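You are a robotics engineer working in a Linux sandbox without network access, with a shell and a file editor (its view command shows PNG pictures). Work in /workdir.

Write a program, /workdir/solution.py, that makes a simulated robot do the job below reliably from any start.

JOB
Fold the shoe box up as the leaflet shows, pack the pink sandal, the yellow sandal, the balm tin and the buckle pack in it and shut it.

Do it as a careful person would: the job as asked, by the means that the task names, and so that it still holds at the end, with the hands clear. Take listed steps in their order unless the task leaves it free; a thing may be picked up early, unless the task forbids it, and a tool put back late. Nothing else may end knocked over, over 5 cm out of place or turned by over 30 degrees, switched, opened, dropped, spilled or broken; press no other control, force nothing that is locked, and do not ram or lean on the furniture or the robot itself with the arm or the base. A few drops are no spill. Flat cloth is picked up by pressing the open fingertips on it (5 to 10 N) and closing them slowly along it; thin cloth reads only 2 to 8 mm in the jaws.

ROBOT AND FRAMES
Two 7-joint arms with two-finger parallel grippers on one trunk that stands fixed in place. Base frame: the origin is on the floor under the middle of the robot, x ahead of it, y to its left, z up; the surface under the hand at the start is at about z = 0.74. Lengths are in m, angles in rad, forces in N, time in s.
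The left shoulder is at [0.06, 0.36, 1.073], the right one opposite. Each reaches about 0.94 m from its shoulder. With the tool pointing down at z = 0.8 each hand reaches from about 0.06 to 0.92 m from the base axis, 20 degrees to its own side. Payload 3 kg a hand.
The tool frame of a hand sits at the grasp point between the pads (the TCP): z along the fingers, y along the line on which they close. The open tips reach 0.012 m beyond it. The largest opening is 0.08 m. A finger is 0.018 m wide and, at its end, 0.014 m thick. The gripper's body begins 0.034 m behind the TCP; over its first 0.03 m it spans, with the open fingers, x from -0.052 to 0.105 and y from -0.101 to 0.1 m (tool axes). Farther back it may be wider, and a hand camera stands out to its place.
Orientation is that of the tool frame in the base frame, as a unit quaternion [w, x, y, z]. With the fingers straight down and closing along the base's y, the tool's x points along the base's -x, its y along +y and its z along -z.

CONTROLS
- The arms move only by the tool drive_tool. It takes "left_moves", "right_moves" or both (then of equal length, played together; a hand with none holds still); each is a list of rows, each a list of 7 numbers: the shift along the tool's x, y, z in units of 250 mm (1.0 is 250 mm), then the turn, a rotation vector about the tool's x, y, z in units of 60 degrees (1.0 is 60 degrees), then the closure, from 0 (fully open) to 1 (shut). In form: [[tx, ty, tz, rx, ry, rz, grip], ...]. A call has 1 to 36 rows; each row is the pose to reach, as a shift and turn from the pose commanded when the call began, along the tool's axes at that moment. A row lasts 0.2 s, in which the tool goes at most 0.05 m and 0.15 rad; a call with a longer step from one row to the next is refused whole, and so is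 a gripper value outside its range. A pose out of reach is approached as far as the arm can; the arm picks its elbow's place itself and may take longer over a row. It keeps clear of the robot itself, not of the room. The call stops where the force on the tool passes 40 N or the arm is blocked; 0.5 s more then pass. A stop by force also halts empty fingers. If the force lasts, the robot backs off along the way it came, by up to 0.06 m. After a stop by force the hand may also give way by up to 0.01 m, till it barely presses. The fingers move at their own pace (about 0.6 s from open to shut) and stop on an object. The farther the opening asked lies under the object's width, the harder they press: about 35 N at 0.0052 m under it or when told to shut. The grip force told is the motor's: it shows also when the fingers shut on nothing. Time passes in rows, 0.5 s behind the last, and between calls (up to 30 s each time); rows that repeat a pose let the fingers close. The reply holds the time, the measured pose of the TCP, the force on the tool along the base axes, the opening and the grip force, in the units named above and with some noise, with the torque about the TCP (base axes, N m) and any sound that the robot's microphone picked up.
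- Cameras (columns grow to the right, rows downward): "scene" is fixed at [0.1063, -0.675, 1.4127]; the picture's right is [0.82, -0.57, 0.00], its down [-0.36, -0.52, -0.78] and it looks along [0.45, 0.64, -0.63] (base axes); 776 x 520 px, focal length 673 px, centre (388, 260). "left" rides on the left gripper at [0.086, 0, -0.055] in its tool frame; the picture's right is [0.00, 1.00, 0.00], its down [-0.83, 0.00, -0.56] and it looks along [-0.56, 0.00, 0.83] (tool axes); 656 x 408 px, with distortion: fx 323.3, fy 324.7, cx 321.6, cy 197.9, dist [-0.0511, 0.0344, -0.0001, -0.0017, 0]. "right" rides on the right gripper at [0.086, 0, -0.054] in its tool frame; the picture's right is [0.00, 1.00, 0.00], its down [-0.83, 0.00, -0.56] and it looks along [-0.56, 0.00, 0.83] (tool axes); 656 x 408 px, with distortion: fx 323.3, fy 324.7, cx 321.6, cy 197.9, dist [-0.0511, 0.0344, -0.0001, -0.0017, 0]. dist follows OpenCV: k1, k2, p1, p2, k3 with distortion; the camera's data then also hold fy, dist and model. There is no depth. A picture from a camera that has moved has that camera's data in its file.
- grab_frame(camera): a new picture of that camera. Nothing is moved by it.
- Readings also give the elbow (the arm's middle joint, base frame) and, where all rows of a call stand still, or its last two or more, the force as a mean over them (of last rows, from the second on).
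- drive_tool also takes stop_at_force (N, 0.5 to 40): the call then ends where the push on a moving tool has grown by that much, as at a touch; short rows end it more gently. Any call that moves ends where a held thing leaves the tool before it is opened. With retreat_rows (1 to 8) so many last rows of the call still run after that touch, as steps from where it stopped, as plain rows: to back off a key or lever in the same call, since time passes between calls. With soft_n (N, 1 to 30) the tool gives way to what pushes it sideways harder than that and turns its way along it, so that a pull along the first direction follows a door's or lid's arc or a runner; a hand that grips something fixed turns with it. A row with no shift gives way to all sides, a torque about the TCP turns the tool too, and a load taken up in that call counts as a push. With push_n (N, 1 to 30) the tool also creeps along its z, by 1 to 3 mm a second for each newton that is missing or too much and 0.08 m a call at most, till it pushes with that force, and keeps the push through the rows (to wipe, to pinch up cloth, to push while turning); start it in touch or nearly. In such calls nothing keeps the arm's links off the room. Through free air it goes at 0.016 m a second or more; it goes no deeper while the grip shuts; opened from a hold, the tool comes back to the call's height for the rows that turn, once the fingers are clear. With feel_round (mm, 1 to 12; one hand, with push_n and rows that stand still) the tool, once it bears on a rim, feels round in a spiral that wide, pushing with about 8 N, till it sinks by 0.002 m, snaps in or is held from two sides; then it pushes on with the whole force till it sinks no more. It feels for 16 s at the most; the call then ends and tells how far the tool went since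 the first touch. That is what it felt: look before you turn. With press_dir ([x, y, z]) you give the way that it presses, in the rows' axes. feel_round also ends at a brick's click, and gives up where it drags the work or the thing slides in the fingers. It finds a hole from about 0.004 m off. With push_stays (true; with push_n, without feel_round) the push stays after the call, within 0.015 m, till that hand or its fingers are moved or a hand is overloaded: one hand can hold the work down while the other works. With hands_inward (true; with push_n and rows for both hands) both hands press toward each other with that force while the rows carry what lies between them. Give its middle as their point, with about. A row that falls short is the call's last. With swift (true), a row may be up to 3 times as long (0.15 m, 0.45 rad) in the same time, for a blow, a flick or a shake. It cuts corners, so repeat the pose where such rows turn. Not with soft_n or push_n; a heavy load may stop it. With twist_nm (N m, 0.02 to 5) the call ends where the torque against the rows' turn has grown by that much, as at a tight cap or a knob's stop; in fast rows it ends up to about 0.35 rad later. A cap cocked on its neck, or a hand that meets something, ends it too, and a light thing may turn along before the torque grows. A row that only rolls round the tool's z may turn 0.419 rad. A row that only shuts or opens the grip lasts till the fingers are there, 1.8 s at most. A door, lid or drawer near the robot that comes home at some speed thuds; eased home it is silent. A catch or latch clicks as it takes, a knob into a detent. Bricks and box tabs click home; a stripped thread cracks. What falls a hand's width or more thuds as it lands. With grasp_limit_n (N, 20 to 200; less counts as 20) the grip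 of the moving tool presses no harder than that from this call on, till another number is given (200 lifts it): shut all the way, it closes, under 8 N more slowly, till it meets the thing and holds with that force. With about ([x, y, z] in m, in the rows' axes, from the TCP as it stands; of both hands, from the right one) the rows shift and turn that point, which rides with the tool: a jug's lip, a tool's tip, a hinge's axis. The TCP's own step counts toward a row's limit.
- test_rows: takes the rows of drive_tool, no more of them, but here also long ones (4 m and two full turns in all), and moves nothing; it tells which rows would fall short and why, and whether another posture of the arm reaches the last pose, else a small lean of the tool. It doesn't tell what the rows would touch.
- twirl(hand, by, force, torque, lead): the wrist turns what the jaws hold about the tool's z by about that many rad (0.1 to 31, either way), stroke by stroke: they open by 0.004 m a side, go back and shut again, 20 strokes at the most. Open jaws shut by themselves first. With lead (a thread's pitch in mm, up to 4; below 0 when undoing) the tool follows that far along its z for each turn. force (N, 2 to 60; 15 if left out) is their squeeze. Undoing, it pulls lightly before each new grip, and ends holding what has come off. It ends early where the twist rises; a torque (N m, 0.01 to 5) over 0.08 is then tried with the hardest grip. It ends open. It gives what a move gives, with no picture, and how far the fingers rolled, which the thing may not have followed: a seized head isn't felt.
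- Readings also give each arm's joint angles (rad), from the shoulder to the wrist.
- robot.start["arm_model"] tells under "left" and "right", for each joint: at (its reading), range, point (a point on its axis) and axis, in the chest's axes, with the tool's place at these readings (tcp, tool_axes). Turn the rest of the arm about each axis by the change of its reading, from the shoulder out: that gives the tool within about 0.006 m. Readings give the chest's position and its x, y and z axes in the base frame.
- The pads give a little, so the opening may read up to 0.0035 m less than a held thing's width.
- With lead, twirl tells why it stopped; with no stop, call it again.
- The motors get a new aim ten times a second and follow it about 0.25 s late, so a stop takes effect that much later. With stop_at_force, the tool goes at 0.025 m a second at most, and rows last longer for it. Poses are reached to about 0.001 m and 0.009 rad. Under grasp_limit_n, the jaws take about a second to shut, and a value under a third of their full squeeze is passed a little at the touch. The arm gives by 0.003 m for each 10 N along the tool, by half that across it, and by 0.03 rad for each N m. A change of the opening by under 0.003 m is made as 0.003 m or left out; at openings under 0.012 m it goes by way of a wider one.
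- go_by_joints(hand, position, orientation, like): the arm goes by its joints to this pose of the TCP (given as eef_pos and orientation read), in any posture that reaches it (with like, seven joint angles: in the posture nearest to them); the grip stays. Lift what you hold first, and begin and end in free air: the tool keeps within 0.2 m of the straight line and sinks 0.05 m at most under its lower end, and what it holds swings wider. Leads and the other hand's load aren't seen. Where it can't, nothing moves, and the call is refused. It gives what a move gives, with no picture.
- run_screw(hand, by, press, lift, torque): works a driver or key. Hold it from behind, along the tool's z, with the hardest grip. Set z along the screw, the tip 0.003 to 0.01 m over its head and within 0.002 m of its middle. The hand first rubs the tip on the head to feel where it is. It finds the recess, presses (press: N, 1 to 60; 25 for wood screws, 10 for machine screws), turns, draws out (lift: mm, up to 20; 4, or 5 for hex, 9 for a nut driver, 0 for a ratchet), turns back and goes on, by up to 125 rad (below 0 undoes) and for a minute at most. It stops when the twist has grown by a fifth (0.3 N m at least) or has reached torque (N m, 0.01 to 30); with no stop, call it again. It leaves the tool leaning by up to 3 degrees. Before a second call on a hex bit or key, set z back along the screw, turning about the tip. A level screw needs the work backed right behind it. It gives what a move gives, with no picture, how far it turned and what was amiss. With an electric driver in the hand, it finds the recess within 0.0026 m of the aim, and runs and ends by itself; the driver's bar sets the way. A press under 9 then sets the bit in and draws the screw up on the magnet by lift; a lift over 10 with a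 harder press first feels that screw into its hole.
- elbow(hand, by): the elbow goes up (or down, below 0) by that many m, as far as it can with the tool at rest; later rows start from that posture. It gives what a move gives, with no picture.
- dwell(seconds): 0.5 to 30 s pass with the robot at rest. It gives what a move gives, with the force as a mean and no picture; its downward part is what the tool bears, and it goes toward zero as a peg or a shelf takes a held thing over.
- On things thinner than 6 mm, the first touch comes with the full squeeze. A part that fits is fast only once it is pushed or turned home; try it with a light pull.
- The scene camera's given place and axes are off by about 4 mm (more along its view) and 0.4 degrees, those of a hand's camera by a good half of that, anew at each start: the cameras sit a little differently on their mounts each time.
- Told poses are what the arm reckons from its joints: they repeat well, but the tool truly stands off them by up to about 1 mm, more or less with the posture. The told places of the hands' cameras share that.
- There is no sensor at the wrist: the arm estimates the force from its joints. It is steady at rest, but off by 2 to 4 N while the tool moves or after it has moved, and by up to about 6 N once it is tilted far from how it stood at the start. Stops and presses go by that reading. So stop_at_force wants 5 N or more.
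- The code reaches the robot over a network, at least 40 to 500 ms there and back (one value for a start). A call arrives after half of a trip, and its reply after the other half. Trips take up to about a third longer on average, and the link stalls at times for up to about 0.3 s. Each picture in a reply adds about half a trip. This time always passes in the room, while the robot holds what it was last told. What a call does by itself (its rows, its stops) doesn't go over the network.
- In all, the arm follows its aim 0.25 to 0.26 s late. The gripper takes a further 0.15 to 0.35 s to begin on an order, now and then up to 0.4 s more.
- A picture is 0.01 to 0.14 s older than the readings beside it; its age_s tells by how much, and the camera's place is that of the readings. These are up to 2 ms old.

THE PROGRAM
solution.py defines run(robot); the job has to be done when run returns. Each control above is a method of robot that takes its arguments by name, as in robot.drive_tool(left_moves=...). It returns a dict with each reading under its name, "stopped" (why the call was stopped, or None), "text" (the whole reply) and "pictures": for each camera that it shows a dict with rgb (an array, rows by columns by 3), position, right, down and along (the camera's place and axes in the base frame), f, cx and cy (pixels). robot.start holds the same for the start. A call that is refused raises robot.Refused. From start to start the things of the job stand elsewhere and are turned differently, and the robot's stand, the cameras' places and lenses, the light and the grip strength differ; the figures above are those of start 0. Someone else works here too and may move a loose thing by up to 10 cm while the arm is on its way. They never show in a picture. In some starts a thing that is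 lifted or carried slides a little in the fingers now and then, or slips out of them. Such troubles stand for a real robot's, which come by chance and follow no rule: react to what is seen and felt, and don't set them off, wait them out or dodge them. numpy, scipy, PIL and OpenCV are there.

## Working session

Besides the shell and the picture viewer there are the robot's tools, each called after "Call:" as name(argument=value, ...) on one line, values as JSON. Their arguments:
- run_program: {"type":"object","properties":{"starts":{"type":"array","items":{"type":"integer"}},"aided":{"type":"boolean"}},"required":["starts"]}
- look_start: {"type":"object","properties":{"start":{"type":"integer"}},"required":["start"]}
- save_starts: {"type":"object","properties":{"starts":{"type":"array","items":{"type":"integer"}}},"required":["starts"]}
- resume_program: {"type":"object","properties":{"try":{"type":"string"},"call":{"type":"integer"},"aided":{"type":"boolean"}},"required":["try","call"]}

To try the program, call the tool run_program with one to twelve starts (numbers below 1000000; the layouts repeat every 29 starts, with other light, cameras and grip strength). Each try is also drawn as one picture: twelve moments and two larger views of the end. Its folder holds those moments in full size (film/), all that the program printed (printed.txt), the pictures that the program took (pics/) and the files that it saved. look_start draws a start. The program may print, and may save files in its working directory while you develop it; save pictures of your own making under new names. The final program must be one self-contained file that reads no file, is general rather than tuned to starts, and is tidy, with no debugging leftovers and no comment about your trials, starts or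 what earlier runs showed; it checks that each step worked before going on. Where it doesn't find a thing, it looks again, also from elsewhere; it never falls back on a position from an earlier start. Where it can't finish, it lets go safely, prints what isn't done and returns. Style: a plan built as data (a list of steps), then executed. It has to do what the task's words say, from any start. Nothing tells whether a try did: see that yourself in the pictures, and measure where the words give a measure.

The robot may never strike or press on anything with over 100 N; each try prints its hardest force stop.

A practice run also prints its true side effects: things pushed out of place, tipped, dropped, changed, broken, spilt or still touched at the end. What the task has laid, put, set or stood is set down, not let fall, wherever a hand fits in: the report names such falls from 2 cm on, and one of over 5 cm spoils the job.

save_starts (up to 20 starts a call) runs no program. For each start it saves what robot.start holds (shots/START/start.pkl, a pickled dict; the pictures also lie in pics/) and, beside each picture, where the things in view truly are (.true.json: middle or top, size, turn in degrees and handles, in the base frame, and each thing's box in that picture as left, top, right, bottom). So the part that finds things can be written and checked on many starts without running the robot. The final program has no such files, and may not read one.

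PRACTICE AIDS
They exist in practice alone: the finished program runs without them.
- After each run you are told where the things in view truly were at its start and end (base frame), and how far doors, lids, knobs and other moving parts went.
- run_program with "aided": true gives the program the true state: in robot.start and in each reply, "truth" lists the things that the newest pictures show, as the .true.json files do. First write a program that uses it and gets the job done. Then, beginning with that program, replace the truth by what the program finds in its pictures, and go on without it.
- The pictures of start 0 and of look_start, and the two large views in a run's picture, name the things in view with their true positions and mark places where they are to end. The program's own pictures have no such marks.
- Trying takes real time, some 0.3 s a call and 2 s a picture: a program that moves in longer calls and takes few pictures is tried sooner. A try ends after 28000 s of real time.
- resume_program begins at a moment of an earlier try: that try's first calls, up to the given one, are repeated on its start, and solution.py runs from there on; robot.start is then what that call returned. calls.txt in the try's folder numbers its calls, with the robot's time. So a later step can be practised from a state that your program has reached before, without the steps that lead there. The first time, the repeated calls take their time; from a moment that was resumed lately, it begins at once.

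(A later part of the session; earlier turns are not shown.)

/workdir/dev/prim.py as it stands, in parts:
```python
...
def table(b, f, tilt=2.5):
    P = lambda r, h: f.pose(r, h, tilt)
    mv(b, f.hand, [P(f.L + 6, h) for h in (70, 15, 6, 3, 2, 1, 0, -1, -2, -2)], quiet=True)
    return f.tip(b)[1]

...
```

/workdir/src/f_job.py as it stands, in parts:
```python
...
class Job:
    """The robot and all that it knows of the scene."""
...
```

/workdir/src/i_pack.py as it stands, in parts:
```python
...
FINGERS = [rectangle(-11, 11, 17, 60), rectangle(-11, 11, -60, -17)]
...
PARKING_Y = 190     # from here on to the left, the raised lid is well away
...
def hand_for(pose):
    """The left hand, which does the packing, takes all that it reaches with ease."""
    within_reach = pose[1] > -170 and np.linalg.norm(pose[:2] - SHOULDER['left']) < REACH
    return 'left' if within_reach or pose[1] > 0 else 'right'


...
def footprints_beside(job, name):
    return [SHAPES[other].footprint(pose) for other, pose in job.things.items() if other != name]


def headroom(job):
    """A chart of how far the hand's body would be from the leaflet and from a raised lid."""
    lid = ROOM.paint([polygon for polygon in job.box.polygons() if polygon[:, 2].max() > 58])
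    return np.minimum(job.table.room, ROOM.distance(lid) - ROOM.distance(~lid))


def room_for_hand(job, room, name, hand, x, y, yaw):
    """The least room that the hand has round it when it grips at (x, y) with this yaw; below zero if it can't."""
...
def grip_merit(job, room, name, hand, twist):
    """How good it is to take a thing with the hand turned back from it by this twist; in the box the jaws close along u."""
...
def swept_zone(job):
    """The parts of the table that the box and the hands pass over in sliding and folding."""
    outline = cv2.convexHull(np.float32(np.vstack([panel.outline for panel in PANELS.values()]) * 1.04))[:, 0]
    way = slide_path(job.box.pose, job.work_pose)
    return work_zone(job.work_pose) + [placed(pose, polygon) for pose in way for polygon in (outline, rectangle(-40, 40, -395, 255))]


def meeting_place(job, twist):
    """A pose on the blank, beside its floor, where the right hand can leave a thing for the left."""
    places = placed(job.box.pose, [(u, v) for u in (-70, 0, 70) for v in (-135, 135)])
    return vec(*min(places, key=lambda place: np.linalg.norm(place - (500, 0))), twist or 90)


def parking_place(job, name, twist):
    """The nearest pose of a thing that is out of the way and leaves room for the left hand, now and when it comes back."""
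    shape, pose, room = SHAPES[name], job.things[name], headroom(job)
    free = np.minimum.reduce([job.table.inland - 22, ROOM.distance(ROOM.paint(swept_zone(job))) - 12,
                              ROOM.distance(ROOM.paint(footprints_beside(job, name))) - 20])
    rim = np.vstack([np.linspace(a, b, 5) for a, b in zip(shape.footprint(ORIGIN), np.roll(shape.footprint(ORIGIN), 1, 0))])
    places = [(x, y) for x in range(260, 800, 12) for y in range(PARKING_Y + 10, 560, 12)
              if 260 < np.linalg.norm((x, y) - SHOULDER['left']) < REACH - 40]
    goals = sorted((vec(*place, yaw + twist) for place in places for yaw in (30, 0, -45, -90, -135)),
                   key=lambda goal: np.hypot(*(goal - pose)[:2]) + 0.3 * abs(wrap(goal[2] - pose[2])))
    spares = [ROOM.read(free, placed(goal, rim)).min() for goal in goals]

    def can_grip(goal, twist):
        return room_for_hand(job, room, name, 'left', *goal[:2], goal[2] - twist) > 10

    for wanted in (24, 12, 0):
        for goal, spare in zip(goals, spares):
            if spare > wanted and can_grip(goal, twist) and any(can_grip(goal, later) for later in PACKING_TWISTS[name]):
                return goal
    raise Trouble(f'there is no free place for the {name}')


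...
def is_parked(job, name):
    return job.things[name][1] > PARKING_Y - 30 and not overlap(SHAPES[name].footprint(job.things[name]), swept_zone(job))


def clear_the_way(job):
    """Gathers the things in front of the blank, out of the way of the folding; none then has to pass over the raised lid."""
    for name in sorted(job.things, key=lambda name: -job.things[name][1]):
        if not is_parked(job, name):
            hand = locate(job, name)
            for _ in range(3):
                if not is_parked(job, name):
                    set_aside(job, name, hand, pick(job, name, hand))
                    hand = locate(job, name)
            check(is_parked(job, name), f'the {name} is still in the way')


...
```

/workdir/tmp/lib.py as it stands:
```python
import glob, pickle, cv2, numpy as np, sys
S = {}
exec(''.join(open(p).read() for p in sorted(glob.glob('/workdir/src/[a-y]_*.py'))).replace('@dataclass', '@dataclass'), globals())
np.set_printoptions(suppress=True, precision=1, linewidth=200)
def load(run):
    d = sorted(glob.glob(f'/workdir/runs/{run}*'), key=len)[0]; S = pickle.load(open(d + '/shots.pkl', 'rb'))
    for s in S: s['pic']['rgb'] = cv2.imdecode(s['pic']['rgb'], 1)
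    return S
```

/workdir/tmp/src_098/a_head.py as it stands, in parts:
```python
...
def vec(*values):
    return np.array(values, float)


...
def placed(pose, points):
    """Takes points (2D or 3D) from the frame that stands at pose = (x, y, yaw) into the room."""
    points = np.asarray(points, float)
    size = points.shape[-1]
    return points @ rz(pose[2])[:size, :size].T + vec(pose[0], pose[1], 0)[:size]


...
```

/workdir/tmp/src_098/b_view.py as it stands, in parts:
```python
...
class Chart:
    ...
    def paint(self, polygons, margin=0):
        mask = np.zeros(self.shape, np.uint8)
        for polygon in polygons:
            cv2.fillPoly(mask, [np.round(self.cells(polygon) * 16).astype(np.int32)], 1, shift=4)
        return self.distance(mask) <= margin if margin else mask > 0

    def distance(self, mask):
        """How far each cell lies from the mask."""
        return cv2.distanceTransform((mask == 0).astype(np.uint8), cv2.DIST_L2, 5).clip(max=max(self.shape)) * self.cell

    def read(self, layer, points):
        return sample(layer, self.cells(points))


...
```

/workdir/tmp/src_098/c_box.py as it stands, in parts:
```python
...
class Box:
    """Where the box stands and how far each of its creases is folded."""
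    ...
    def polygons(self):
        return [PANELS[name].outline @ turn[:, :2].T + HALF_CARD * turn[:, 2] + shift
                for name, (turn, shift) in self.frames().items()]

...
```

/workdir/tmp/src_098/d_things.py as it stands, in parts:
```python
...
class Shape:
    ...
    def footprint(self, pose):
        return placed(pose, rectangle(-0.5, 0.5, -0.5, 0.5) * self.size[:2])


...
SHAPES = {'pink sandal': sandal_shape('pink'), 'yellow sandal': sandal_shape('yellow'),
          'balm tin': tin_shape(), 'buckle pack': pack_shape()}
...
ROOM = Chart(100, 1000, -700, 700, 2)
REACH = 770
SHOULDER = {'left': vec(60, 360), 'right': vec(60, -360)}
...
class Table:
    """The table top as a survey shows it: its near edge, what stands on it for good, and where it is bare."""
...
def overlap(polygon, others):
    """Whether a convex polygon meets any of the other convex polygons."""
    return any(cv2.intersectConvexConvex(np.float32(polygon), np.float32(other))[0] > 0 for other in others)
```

```bash
cd /workdir && sed -n 108,403p src/g_fold.py
```

```text
            holding = take_by_ends(job)
            loose = {hand: [pose.shifted(y=8 * np.sign(pose.place[1]))] for hand, pose in holding.items()}
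        way = slide_path(job.box.pose, job.work_pose)
        job.arms.attempt({hand: [pose.within(frame) for frame in way] for hand, pose in holding.items()})
        job.box.pose = min(way, key=lambda frame: np.linalg.norm(holding['left'].within(frame).place - job.arms.aim['left'].place))
        for hand, path in loose.items():
            job.go(hand, path)
        job.travel(**{hand: job.lookout(hand) for hand in HANDS})
        job.look(HANDS)
    check(is_square(job), 'the box does not slide into place')


def take_hold(job, hold):
    square_up(job)
    job.hold(hold)


def edge_push(job, fold):
    return job.arms.force(fold.hand) @ rz(job.box.pose[2]) @ fold.outward


def bear_on_edge(job, fold, depth, z, push):
    """Moves the pad, which is this deep beyond the edge, on till it pushes hard enough; returns the new depth."""
    for _ in range(3):
        lacking = push - edge_push(job, fold)
        if lacking > 1:
            depth += np.clip(lacking / 1.5, 1.5, 3)
            job.work(fold.hand, [fold.pad(fold.length - depth, z)], step=1)
    return depth


def lift_edge(job, fold, heights, pad=Fold.pad):
    """Presses the pad against the edge of a flat panel, so that friction lifts it, and lets it down gently.

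    Each time the crease keeps a little of the bend, which gives the pad a better hold for the next height.
    Returns the fold with the table's height as it was felt."""
    length, hand, depth = fold.length, fold.hand, 7

    def at(z):
        return pad(fold, np.sqrt(length ** 2 - z ** 2) - depth, z)

    job.travel(**{hand: fold.pad(length + 6, 70)})
    job.go(hand, [fold.pad(length + 6, z) for z in (15, 6, 3, 2, 1, 0, -1, -2, -2)])
    felt = job.arms.measured(hand)
    fold = replace(fold, table_z=float(np.clip((felt.place + felt.turn @ fold.pad_end)[2], -2, 2)))
    for height in heights:
        depth = max(7, depth - 3)
        job.work(hand, [fold.pad(length + r, -1) for r in (5, *np.arange(3, -depth, -1), -depth)])
        depth = bear_on_edge(job, fold, depth, -1, fold.push)
        for z in range(3, min(height, 12) + 1, 3):
            depth += np.clip(0.7 + (fold.push - edge_push(job, fold)) / 2.5, 0, 2)
            job.work(hand, [at(z)], step=1.5)
        job.work(hand, [at(z) for z in (*range(z, height, 3), *range(height, 3, -3))]
                 + [pad(fold, length - depth + back, 2.8) for back in (1, 2, 3, 4, 6, 8, 11, depth + 5)])
    return fold


def prise(job, name):
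    """Gets a flat panel off the table and bends it far enough to stay well open."""
    fold = FOLDS[name]
    if job.angle(name) > 15:
        return
    take_hold(job, fold.hold)
    job.expect({name: 5})
    fold = lift_edge(job, fold, (6, 20), Fold.pinning if name == 'flap' else Fold.pad)
    job.look_from_lookout(fold.hand)
    job.expect({name: 22})
    job.travel(**{fold.hand: fold.pad(fold.length + 6, 70)})
    if name == 'flap':
        job.work(fold.hand, fold.under_edge(8))
        depth = bear_on_edge(job, fold, 8, 0, 11)
        edges = [(angle, *fold.underside(fold.length, angle)) for angle in range(12, 61, 6)]
        bend = [fold.pinning(r + max(z - 11, 0) * 7 / 94 - depth * np.clip((70 - angle) / 40, 0, 1), max(z - 7, 0))
                for angle, r, z in edges]
        job.go(fold.hand, bend + [fold.pinning(35, 29), fold.pinning(48, 20)])
    else:
        job.work(fold.hand, fold.under_edge(4) + fold.arc(12, 60, 7, squeeze=6)
                 + [fold.pad(fold.length - 2, 0.75 * fold.length), fold.pad(fold.length + 3, 70)])
    job.look_from_lookout(fold.hand)
    job.let_go(fold.hold)
    check(job.angle(name) > 15, f'the {name} stays flat')


def swing(job, fold, angle, seconds, overlap=11):
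    """Folds a panel that stands off the table over to an angle and keeps it there while its crease yields."""
    start, brisk = np.clip(job.angle(fold.name), 15, 75), min(angle, 138)
    r, z = fold.underside(fold.length, start)
    job.travel(**{fold.hand: fold.pad(r + 8, 70)})
    job.work(fold.hand, [fold.pad(r + 8, max(z - overlap, 3))] + fold.arc(start, brisk, overlap))
    for pose in fold.arc(brisk, angle, overlap, pace=6)[1:] if angle > brisk else []:
        job.work(fold.hand, [pose])
        if job.arms.force(fold.hand)[2] > 18:
            job.arms.wait(2)
    job.arms.wait(seconds)
    job.go(fold.hand, fold.arc(angle, 75, overlap, pace=15) + [fold.pad(22, 70)])


def crease_side(job, name):
    """Folds a side far over, so that it springs back to about upright."""
    take_hold(job, ON_LID)
    job.expect({name: 88} | {name.replace('side', ear): -20 for ear in ('front ear', 'back ear')})
    swing(job, replace(FOLDS[name], along=0), 166, 7)
    job.look_from_lookout('left')
    check(job.angle(name) > 78, f'the {name} does not stand')


def lean_out(job, side):
    """A side that leans inward would drop the corner of its front ear into a slot of the floor."""
    fold = replace(FOLDS[side], along=0)
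    job.travel(left=fold.pad(-34, 70))
    job.go('left', [fold.pad(r, z) for r, z in ((-34, 38), (-22, 38), (-16, 38), (-11, 38), (-11, 38), (-22, 40), (-22, 70))])
    job.box.angles[side] = min(job.angle(side), 86)
    PEEK(job, 'over', 'leaned', ('far side', 'near side', 'far front ear', 'near front ear'))


def fold_ear(job, name):
    """Sweeps an ear round into the box with the edge of a finger, and well beyond square."""
    side = name.split()[0] + ' side'
    end, way = PANELS[side].outward[0], PANELS[name].outward[1]
    hand, hold, arm, angle, seconds = ('left', ON_LID, 46, 135, 5) if way > 0 else ('right', ON_INNER_WALL, 42, 150, 8)
    take_hold(job, hold)
    if way > 0:
        lean_out(job, side)
    crease = 106.5 + 32 / np.tan(np.radians(job.angle(side)))

    def finger(a, clear=0):
        reach, other_face = (arm, 0) if a <= 90 else (arm - FINGER, FINGER)
        u = crease - reach * sin(a) + (HALF_CARD + clear) * cos(a) - other_face
        v = 78.5 + reach * cos(a) + (HALF_CARD + clear) * sin(a) + HALF_FINGER
        return Pose(vec(end * (u - WIDE / 2), way * v, 24 + TIP), ACROSS[hand])

    start = min(-35, job.angle(name) - 5)
    job.expect({name: 85}, {name: 55})
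    job.travel(**{hand: finger(start, 12).shifted(z=60)})
    job.go(hand, [finger(start, 12)] + [finger(a) for a in np.linspace(start, angle, 15)])
    caught = np.hypot(*job.arms.force(hand)[:2]) > 12
    if not caught:
        job.arms.wait(seconds)
    job.go(hand, [finger(a) for a in np.linspace(angle, 50, 6)] + [finger(50).shifted(z=60)])
    job.look_from_lookout(hand)
    check(not caught, f'the {name} has caught on the floor')
    check(job.angle(name) > 70, f'the {name} does not stay in')


def raise_front(job):
    """Stands the front wall up, together with the wall top and the inner wall that hang on it."""
    fold = FOLDS['front wall']
    take_hold(job, fold.hold)
    if job.angle('front wall') > 25:
        return
    job.expect({'front wall': 1})
    fold = lift_edge(job, fold, [27])
    job.look_from_lookout('left')
    job.expect({'front wall': 40})
    job.travel(left=fold.pad(fold.length + 6, 70))
    job.work('left', fold.under_edge(4) + fold.arc(5, 88, 8, squeeze=4, tilt=lambda a: np.clip(a / 2 - 2, 3, 33), pace=3.5))
    job.go('left', [fold.pad(40, 85, 33), fold.pad(75, 65, 25), fold.pad(100, 65, 20), fold.pad(110, 120, 3)])
    job.look_from_lookout('left')
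    check(job.angle('front wall') > 25, 'the front wall stays flat')


ROLL_GAP = 46.0
PRESS_HOME = 32     # N
ASTRIDE = Pose(vec(0, 68, 20), DOWN, ROLL_GAP)
UNROLLED = {'front wall': 40, 'wall top': 0, 'inner wall': 0}
CURLED = {'front wall': 51, 'wall top': 37, 'inner wall': 30}
LOCKED = {'front wall': 89.5, 'wall top': 90, 'inner wall': 90}
HELD_SQUARE = dict.fromkeys(('far side', 'near side', 'far front ear', 'near front ear'), 90)


def right_sides(job):
    """Sides that have sagged lift the ears into the inner wall's way."""
    for name in ('far side', 'near side'):
        job.expect({name: 90, 'front wall': job.angle('front wall')})
        swing(job, replace(FOLDS[name], along=0), 97, 2)
        job.look_from_lookout('left')
    check(min(job.angle('far side'), job.angle('near side')) > 85, 'a side leans outward')


def behind_inner_wall(wall, bend):
    """The inner finger on the outside of the inner wall, which is bent so far from a front wall at this angle."""
    slope = wall + bend
    if slope <= 90:
        reach, to_pad, overlap = 47.7, FINGER, 12
    elif slope <= 180:
        reach, to_pad, overlap = np.interp(slope, [90, 180], [38, 32 + FINGER]), FINGER, 0
    else:
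        reach, to_pad, overlap = np.interp(slope, [193, 200, 210], [32, 38, 40]), 0, 0
    v = 81.5 + 49 * cos(wall) + 6.8 * cos(wall + bend / 2) + reach * cos(slope) + HALF_CARD * sin(slope)
    z = HALF_CARD + 49 * sin(wall) + 6.8 * sin(wall + bend / 2) + reach * sin(slope) - HALF_CARD * cos(slope)
    return Pose(vec(0, v + to_pad + ROLL_GAP / 2, z - overlap + TIP), DOWN, ROLL_GAP)


def behind_front_wall(wall, lean):
    """The outer pad on the outside of a front wall at this angle; the lean keeps the inner finger over the inner wall."""
    at = vec(0, 84 + 42 * cos(wall), 18 + 24 * sin(wall))
    return Pose.with_point(vec(0, ROLL_GAP / 2, TIP), at, rx(-lean) @ DOWN, ROLL_GAP)


def roll_in(job):
    """Pushes the front wall against the ears and rolls the inner wall over them; tells whether it went down."""
    curl = job.angle('wall top') + job.angle('inner wall')
    if curl > 80:
        rise = [behind_front_wall(wall, 35) for wall in np.linspace(30, 90, 12)]
        roll, last = [behind_front_wall(90, lean) for lean in (28, 21, 14, 7)], (110, 120, 130)
    else:
        bend = curl if curl > 15 else 0
        rise = [behind_inner_wall(wall, bend) for wall in np.linspace(job.angle('front wall') - 10, 90, 12)]
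        roll, last = [behind_inner_wall(90, angle) for angle in (*np.arange(bend + 10, 95, 10), 95)], (103, 110, 120, 130)
    job.travel(left=rise[0].shifted(y=5, z=50))
    job.go('left', [rise[0].shifted(y=5)] + rise)
    job.go('left', roll, step=5)
    job.attempt('left', [behind_inner_wall(90, angle) for angle in last], step=5, stop_at_force=18)
    return job.arms.measured('left').place[2] < 54 and not job.attempt('left', [ASTRIDE] * 2, step=4)


def reach_astride(job):
    """Puts the jaws over a double wall that has stayed rolled in."""
    wide = ASTRIDE.shifted(y=4).opened(70)
    job.travel(left=wide.at_height(100))
    return not job.attempt('left', [wide, ASTRIDE, ASTRIDE], step=4)


def press_home(arms, gap):
    """Presses the wall top down with the palm, the jaws loose round the double wall."""
    loose = arms.measured('left').opened(gap)
    arms.attempt({'left': [loose] * 4})
    for _ in range(4):
        lacking = PRESS_HOME - arms.force('left')[2]
        arms.attempt({'left': [arms.aim['left'].shifted(z=-np.clip(lacking / 3.5, 0, 5))] * 6}, step=2)
        PEEK(SPY.job, 'left', 'home', ('front wall', 'wall top', 'inner wall'))
    arms.attempt({'left': [loose]}, step=2)


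def lock_tabs(job):
    """Pinches the double wall and rocks the hand, which walks the tabs over the floor to their slots, and presses them home."""
    arms = job.arms
    for v, gap in ((67.5, 35), (70, 30), (72.5, 25), (76, 0)):
        job.attempt('left', [Pose(vec(0, v, 20), DOWN, gap)] * 2, step=4)
    for leans in [(4, 8, 12, 16, 8, 0)] + [(8, 18, 8, 0)] * 7:
        for lean in leans:
            outer_pad = vec(0, arms.measured('left').gap / 2, TIP)
            job.attempt('left', [Pose.with_point(outer_pad, vec(0, 83, 8), rx(-lean) @ DOWN, 0)] * 2, step=4)
        if 'click' in arms.heard or arms.measured('left').gap < 11:
            press_home(arms, 10)
        if 'click' in arms.heard:
            return


def is_locked(job):
    return 'click' in job.arms.heard and job.angle('front wall') > 83


def close_front(job):
    """Rolls the inner wall in and locks it."""
    if job.angle('front wall') < 25:
        raise_front(job)
    job.hold(ON_LID)
    if not is_locked(job):
        rolled_in = job.angle('front wall') > 75
        if not rolled_in:
            right_sides(job)
        job.expect(LOCKED, CURLED, UNROLLED)
        job.arms.heard = ''
        if reach_astride(job) if rolled_in else roll_in(job):
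            lock_tabs(job)
        last = job.arms.aim['left']
        job.arms.attempt({'left': [last.opened(WIDE)] * 4 + [last.opened(WIDE).at_height(110)]})
        job.look_from_lookout('left')
    check(is_locked(job), 'the tabs have not clicked home')
    job.box.angles |= LOCKED | HELD_SQUARE
    job.locked = {*LOCKED, *HELD_SQUARE}


def shift_for_wings(job):
    if job.work_pose[0] < 410:
        job.work_pose = job.table.work_pose([], cramped_y=110)
    square_up(job)


def crease_wing(job, name):
    take_hold(job, FOLDS[name].hold)
    job.expect({name: 98})
    swing(job, FOLDS[name], 168, 8, overlap=10)
    job.look_from_lookout('right')
    check(job.angle(name) > 87, f'the {name} does not stand')


def crease_flap(job):
    """Folds the flap only to square: it has to spring against the front wall to keep the lid shut."""
    take_hold(job, BY_FRONT_WALL)
    job.expect({'flap': 49})
    swing(job, FOLDS['flap'], 98, 2, overlap=10)
    job.look_from_lookout('right')
    job.let_go(BY_FRONT_WALL)
    check(job.angle('flap') > 35, 'the flap does not stand')
```

```bash
cd /workdir && cat src/h_lid.py
```

```text
# ---------------------------------------------------------------------------------------------------- the lid

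LID = 153.0
WALL = 49.2
RAISED = {'back wall': 44, 'lid': 10}
SHUT = {'back wall': 89, 'lid': 92, 'flap': 87}
SPRUNG = {'back wall': 52, 'lid': 50, 'flap': 48}


def lid_point(wall, lid, distance=LID, outside=0):
    """A point of the lid, by its distance from the lid's crease, with the back wall and the lid at these angles."""
    slope = wall + lid
    return vec(0, -81.5 - WALL * cos(wall) - distance * cos(slope) - outside * sin(slope),
               HALF_CARD + WALL * sin(wall) + distance * sin(slope) - outside * cos(slope))


def raise_lid(job):
    """Lifts the lid by its flap, then pushes it on from behind, which creases the back wall and the lid."""
    take_hold(job, BY_FRONT_WALL)

    def on_flap(wall, lid, gap, distance=32):
        lean = np.interp(wall + lid, [0, 36, 66], [-6, -4, 18])
        return Pose(lid_point(wall, lid) + distance * vec(0, sin(lean), cos(lean)), rx(-lean) @ DOWN, gap)

    def behind(slope):
        lid = np.interp(slope, [10, 105, 120], [0, 15, 30])
        lean = np.interp(slope, [20, 60], [42, 32])
        if slope < 90 - lean:
            at = lid_point(slope - lid, lid, LID + HALF_CARD, HALF_CARD) - 15 * vec(0, -sin(lean), cos(lean))
        else:
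            at = lid_point(slope - lid, lid, LID - 15, HALF_CARD)
        return Pose.with_point(vec(-HALF_FINGER, 0, TIP), at, rx(lean) @ ACROSS['right'], 70)

    job.expect(RAISED, {'back wall': 0, 'lid': 0})
    if job.angle('back wall') < 15:
        job.travel(right=on_flap(0, 0, 70, 80))
        job.go('right', [on_flap(0, 0, gap) for gap in (70, 0, 0)])
        check(job.arms.measured('right').gap > 1, 'the flap is not in the jaws')
        job.go('right', [on_flap(wall, wall / 10, 0) for wall in range(4, 61, 4)])
        job.arms.wait(3)
        job.go('right', [on_flap(wall, 1, 0) for wall in (50, 40, 30)] + [on_flap(30, 1, 50)] * 2 + [on_flap(30, 1, 50, 90)])
        job.box.angles['back wall'] = 25
    job.travel(right=behind(20).shifted(y=-50, z=90))
    job.go('right', [behind(20).shifted(y=-20)] + [behind(slope) for slope in range(20, 116, 5)])
    job.arms.wait(8)
    job.go('right', [behind(slope) for slope in range(105, 34, -10)] + [behind(35).shifted(y=-50, z=30)])
    job.box.angles |= RAISED
    job.let_go(BY_FRONT_WALL)
    job.look_from_lookout('left')
    check(job.angle('back wall') > 25, 'the back wall stays flat')


def reseat_front(job):
    """Holding the box by its double wall lifts the inner wall a little; the palm presses it down again."""
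    over = BY_FRONT_WALL.pose
    job.travel(left=over.at_height(100))
    job.go('left', [over.at_height(z) for z in (40, 28, 24, 22, 21)], step=20)
    press_home(job.arms, 24)
    job.arms.lift(['left'], 110)


LID_GAP = 60.0
TUCKED = 12.0   # with less than this angle yet to go, the flap's edge is well behind the front wall
SEATED = 0.7    # with less than this, the lid lies flush with the walls


def behind_lid(slope):
    """The right hand's front finger pushing the outside of the lid, which stands at this slope."""
    wall = np.interp(slope, [50, 110], [42, 85])
    distance = np.interp(slope, [55, 90, 105], [149, 124, 109])
    return Pose.with_point(vec(0, LID_GAP / 2 + FINGER, TIP), lid_point(wall, slope - wall, distance, HALF_CARD), rx(50) @ DOWN, LID_GAP)


def astride_lid(rest, sink=0):
    """The right hand's rear finger behind the back wall, its front finger on the lid, which has this angle yet to go."""
    lean = rest + np.degrees(np.arcsin((8.7 * cos(rest) - 2 * sin(rest) + HALF_CARD - sink) / LID_GAP))
    return Pose.with_point(vec(0, -LID_GAP / 2, TIP), vec(0, -83.5, 42), rx(lean) @ DOWN, LID_GAP)


def felt_rest(job):
    """The angle that the lid has yet to go, as the finger on it tells."""
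    hand = job.arms.measured('right')
    _, v, z = seen_from(job.box.pose, hand.place + hand.turn @ vec(0, hand.gap / 2, TIP)) - lid_point(90, 0, 0)
    return np.degrees(np.arctan2(z - HALF_CARD, v))


def in_front(v, z, lean):
    """The left hand, leaning back from the box, with the edge of its fingertips at (v, z)."""
    return Pose.with_point(vec(-HALF_FINGER, 0, TIP), vec(0, v, z), rx(-lean) @ ACROSS['left'], LID_GAP)


def on_flap(rest, bend):
    """The left fingertips on the middle of the flap, bent by so much, of a lid that has this angle yet to go."""
    slant, distance = bend - rest, min(29, 1.4 * rest)
    return in_front(-81.5 + LID * cos(rest) + distance * cos(slant) + HALF_CARD * sin(slant),
                    WALL + HALF_CARD + LID * sin(rest) - distance * sin(slant) + HALF_CARD * cos(slant), min(35, 6 + rest))


def shut_lid(job):
    """The right hand folds the lid over while the left backs the box, then tucks the flap in behind the front wall."""
    for hand in HANDS:
        job.arms.raise_elbow(hand)
    job.travel(**{hand: job.lookout(hand) for hand in HANDS})
    job.look(['left'])
    slope = job.angle('back wall') + job.angle('lid')
    check(slope > 30, 'the lid lies flat')
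    job.expect(SHUT, SPRUNG, RAISED | {'flap': 48})
    if slope < 85:
        push = [behind_lid(slope) for slope in np.linspace(min(50, slope - 5), 105, 12)]
    else:
        push = [astride_lid(45).shifted(y=-y) for y in range(100, 30, -10)]
    job.travel(left=in_front(100, 80, 25), right=push[0].shifted(y=-60, z=30))
    job.go('left', [in_front(95, 35, 25), in_front(84, 35, 25)])
    job.go('right', [push[0].shifted(y=-15)] + push)
    PEEK(job, 'left', 'pushed')
    job.go('right', [astride_lid(45).shifted(y=-y) for y in (28, 0)], step=8)
    PEEK(job, 'left', 'astride')
    job.go('left', [in_front(140, 35, 25), in_front(140, 140, 35)])
    job.go('right', [astride_lid(rest) for rest in (40, 36, 32, 28)])
    for bends in ((0, 30, 60), (75, 90), (100, 110)):
        PEEK(job, 'left', f'rest {felt_rest(job):.1f}')
        job.go('left', [on_flap(felt_rest(job), bend) for bend in bends], step=8)
    for aim in range(23, 2, -5):
        PEEK(job, 'left', f'rest {felt_rest(job):.1f}')
        rests = np.maximum(felt_rest(job) - vec(2, 4.5), TUCKED - 2)
        job.go_both([on_flap(rest, 122 - rest / 2) for rest in rests], [astride_lid(aim + 2.5), astride_lid(aim)], step=6)
        if felt_rest(job) < TUCKED:
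            break
    PEEK(job, 'left', f'rest {felt_rest(job):.1f}')
    job.go('left', [in_front(80, 68, 18), in_front(140, 100, 18)], step=10)
    PEEK(job, 'left', f'rest {felt_rest(job):.1f}')
    job.go('right', [astride_lid(rest) for rest in np.linspace(aim, 0, 5)[1:]] + [astride_lid(0, sink=3)] * 2)
    for _ in range(5):
        job.arms.wait(3)
        PEEK(job, 'left', f'rest {felt_rest(job):.1f}')
        if felt_rest(job) < SEATED:
            break
        job.go('right', [astride_lid(7)] * 2 + [astride_lid(0, sink=6)] * 2)
    seated = felt_rest(job) < SEATED
    job.go('right', [astride_lid(0).shifted(y=-5, z=5), astride_lid(0).shifted(y=-40, z=20), astride_lid(0).shifted(y=-90, z=60)])
    job.box.angles |= SPRUNG
    job.travel(**{hand: job.lookout(hand) for hand in HANDS})
    job.look(HANDS)
    check(seated, 'the lid rests on something')
    check(job.angle('back wall') + job.angle('lid') > 173, 'the lid has sprung open')
```

```bash
cd /workdir && python3 - <<'E'
import re
p='src/i_pack.py'; s=open(p).read()
s=s.replace("""    places = [(x, y) for x in range(260, 800, 12) for y in range(PARKING_Y + 10, 560, 12)
              if 260 < np.linalg.norm((x, y) - SHOULDER['left']) < REACH - 40]""","""    places = [(x, y) for x in range(260, 830, 10) for y in range(PARKING_Y + 10, 560, 10)
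              if 260 < np.linalg.norm((x, y) - SHOULDER['left']) < REACH - 20 and ROOM.read(free, vec((x, y))) > 8]""")
s=s.replace("for yaw in (30, 0, -45, -90, -135))","for yaw in range(-135, 46, 15))")
s=s.replace("for wanted in (24, 12, 0):","for wanted in (24, 12, 0, -8):")
open(p,'w').write(s)
E
grep -n "def read" -A8 src/b_view.py
cat > tmp/park2.py <<'E'
import sys, time; exec(open('/workdir/tmp/lib.py').read())
from multiprocessing import Pool
L = {}
for d in sorted(glob.glob('/workdir/runs/0[89]*_start*'), reverse=True):
    n = int(d.split('start')[1]) % 29
    try: st = pickle.load(open(d + '/states.pkl', 'rb'))['states'][1]
    except Exception: continue
    if n not in L and 'inland' in st['table']: L[n] = st
TWO = 'two' in sys.argv
def trial(a):
    n, seed = a; st = pickle.loads(pickle.dumps(L[n])); rng = np.random.default_rng(seed)
    job = Job.__new__(Job); job.__dict__.update(st['rest']); job.box = Box(*st['box']); job.table = Table.__new__(Table); job.table.__dict__ = st['table']
    if seed:
        name = list(SHAPES)[seed % 4]
        for _ in range(50):
            p = job.things[name] + vec(*rng.uniform(-70, 70, 2), rng.uniform(-20, 20)); f = SHAPES[name].footprint(p)
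            if ROOM.read(job.table.inland, f).min() > 5 and not overlap(f, footprints_beside(job, name) + [q[:, :2] for q in job.box.polygons()]): job.things[name] = p; break
    o = ''; picks = 0
    for phase in (0, 1):
        room = headroom(job)
        for name in SHAPES:
            spacing = {'balm tin': 15, 'buckle pack': 90}.get(name, 180)
            if TWO and phase == 0 and not overlap(SHAPES[name].footprint(job.things[name]), swept_zone(job)): continue
            while not is_parked(job, name):
                hand = hand_for(job.things[name]); twist = max(range(0, 360, spacing), key=lambda twist: grip_merit(job, room, name, hand, twist)); picks += 1
                try: job.things[name] = parking_place(job, name, twist) if hand == 'left' else meeting_place(job, twist)
                except Trouble as t: o += f' !!{phase}{name}'; break
        job.box.pose = job.work_pose
    for name in SHAPES:
        spacing = {'balm tin': 15, 'buckle pack': 90}.get(name, 180); twist = max(range(0, 360, spacing), key=lambda twist: grip_merit(job, room, name, 'left', twist))
        r = room_for_hand(job, room, name, 'left', *job.things[name][:2], job.things[name][2] - twist)
        if r < 0: o += f' [{name[:4]} t{twist} r{r:.0f}]'
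    return n, seed, picks, o
t0 = time.time()
with Pool(8) as p: R = p.map(trial, [(n, s) for n in L for s in range(9)])
print(len(R), 'fails', sum('!!' in r[3] for r in R), 'picks', np.mean([r[2] for r in R]), time.time() - t0)
print('; '.join(f'{n}/{s}{o}' for n, s, _, o in R if o))
E
nproc; OMP_NUM_THREADS=1 python3 tmp/park2.py; OMP_NUM_THREADS=1 python3 tmp/park2.py two
```

```text
30:    def read(self, layer, points):
31-        return sample(layer, self.cells(points))
32-
33-
34-def sample(image, pixels):
35-    """The image's values at an array of (column, row); zero outside it."""
36-    flat = pixels.reshape(-1, pixels.shape[-2], 2).astype(np.float32)
37-    values = cv2.remap(np.asarray(image, np.float32), flat, None, cv2.INTER_LINEAR)
38-    return values.reshape(pixels.shape[:-1] + image.shape[2:])
2
261 fails 0 picks 4.854406130268199 105.78372883796692
27/0 [pink t180 r-5]; 27/1 [pink t180 r-5]; 27/3 [pink t180 r-5]; 27/4 [pink t180 r-5]; 27/5 [pink t180 r-5]; 27/7 [pink t180 r-5]; 5/0 [pink t180 r-5]; 5/1 [pink t180 r-5]; 5/3 [pink t180 r-5]; 5/5 [pink t180 r-5]; 5/7 [pink t180 r-5]; 23/4 [pink t180 r-21]
261 fails 0 picks 4.854406130268199 109.41918873786926
27/0 [pink t180 r-5]; 27/1 [pink t180 r-5]; 27/3 [pink t180 r-5]; 27/4 [pink t180 r-5]; 27/5 [pink t180 r-5]; 27/6 [pink t180 r-5]; 27/7 [pink t180 r-5]; 5/0 [pink t180 r-5]; 5/1 [pink t180 r-5]; 5/3 [pink t180 r-5]; 5/5 [pink t180 r-5]; 5/7 [pink t180 r-5]; 23/4 [pink t180 r-21]
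```

```bash
cd /workdir && python3 - <<'E'
p='src/i_pack.py'; s=open(p).read()
s=s.replace("""    free = np.minimum.reduce([job.table.inland - 22, ROOM.distance(ROOM.paint(swept_zone(job))) - 12,
                              ROOM.distance(ROOM.paint(footprints_beside(job, name))) - 20])
""","""    for_fingers = [placed(job.things[other], finger) for other in job.things.keys() - {name} if 'sandal' in other for finger in FINGERS]
    free = np.minimum.reduce([job.table.inland - 22, ROOM.distance(ROOM.paint(swept_zone(job) + for_fingers)) - 12,
                              ROOM.distance(ROOM.paint(footprints_beside(job, name))) - 20])
""")
open(p,'w').write(s)
E
OMP_NUM_THREADS=1 python3 tmp/park2.py; python3 tmp/park.py 19 13 27 7 5 4
```

```text
261 fails 0 picks 4.854406130268199 103.47635984420776
5/0 [pink t180 r-5]; 5/1 [pink t180 r-5]; 5/3 [pink t180 r-5]; 5/5 [pink t180 r-5]; 5/7 [pink t180 r-5]; 23/4 [pink t180 r-21]
27 099_start114 work 632 yR508,-52 yL790,360 bL670,420 kR508,-52 kL580,420 0.3s
 5 /097_start63 work 478 yR434,-62 yL740,250 kR434,-62 kL640,330 [pink t180 r-5] 0.7s
 4 /097_start62 work 632 pL770,370 yR572,-133 yL540,370 bL650,420 kR572,-133 kL790,280 0.6s
19 /089_start48 work 654 yR483,113 yL800,340 bL680,420 kR483,113 kL770,430 0.4s
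13 /089_start42 work 632 yR569,18 yL790,420 bL670,430 kR569,18 kL490,280 0.4s
 7 /089_start36 work 634 yR586,-0 yL720,510 kR586,-0 kL800,340 0.3s
```

View /workdir/tmp/a.png

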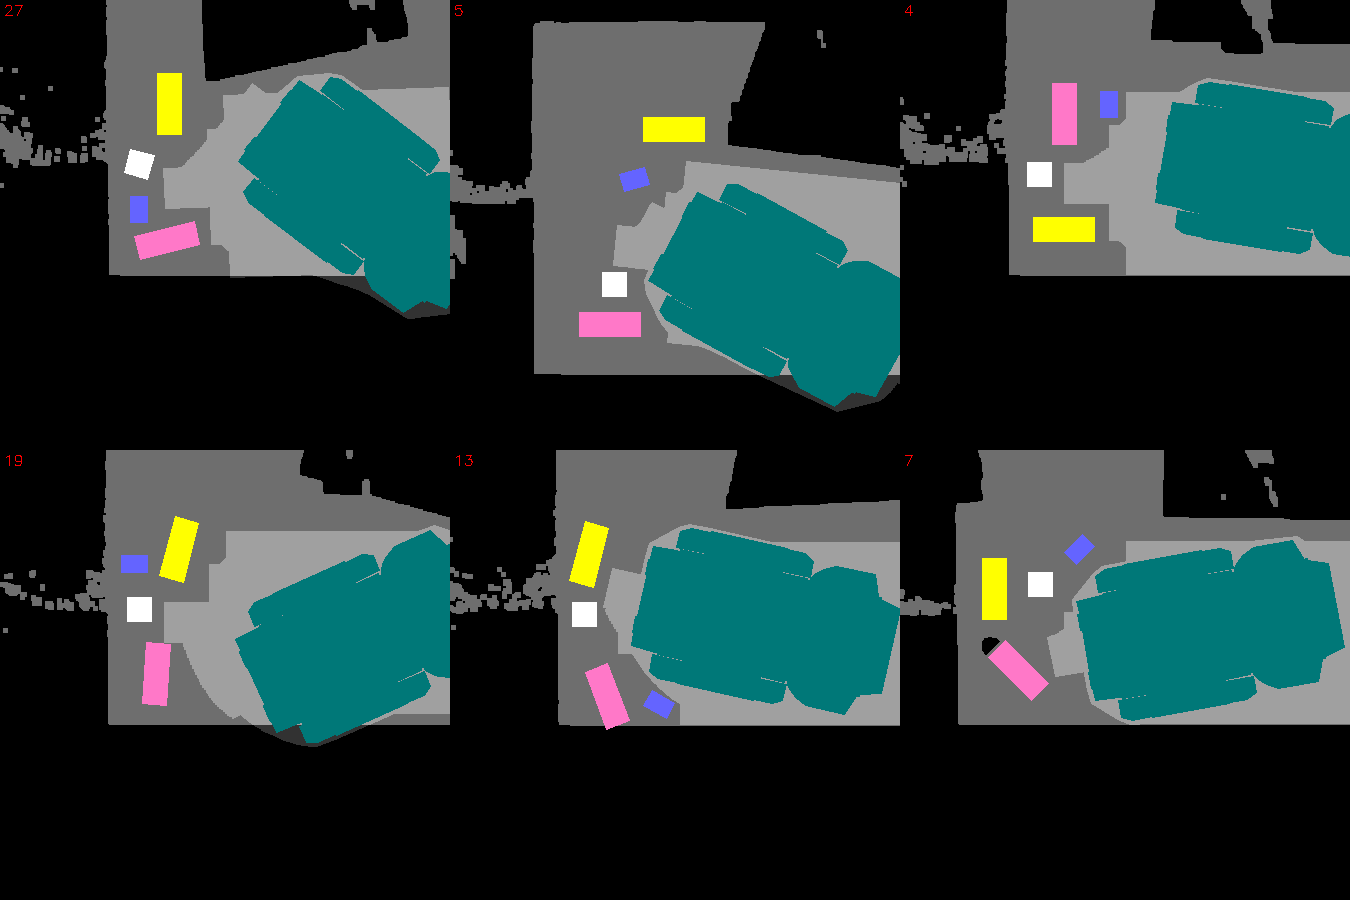

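```bash
cd /workdir && python3 - <<'E'
p='src/i_pack.py'; s=open(p).read()
s=s.replace("ROOM.paint(swept_zone(job) + for_fingers)) - 12","ROOM.paint(swept_zone(job) + for_fingers)) - 15")
s=s.replace("    for name in sorted(job.things, key=lambda name: -job.things[name][1]):\n","    for name in SHAPES:\n")
open(p,'w').write(s)
E
OMP_NUM_THREADS=1 python3 tmp/park2.py | head -1; ./build.py peek=1; cat tmp/sum.sh
```

```text
261 fails 0 picks 4.854406130268199 105.84586024284363
#!/bin/bash
# sum.sh n : troubles of the last n runs
date; for d in $(ls -dt /workdir/runs/*/ | head -${1:-1} | sort); do echo "== $(basename $d) $(cat $d/printed.txt | tail -1)"; awk '/^[0-9]+ @/{s=$1" "$2} /^>>|^ +!|box \[|Error/{print "  ["s"] "$0}' $d/notes.txt | grep -v -E "heard|touch|push grew" | cut -c1-${2:-170} | head -${3:-14}; done
```

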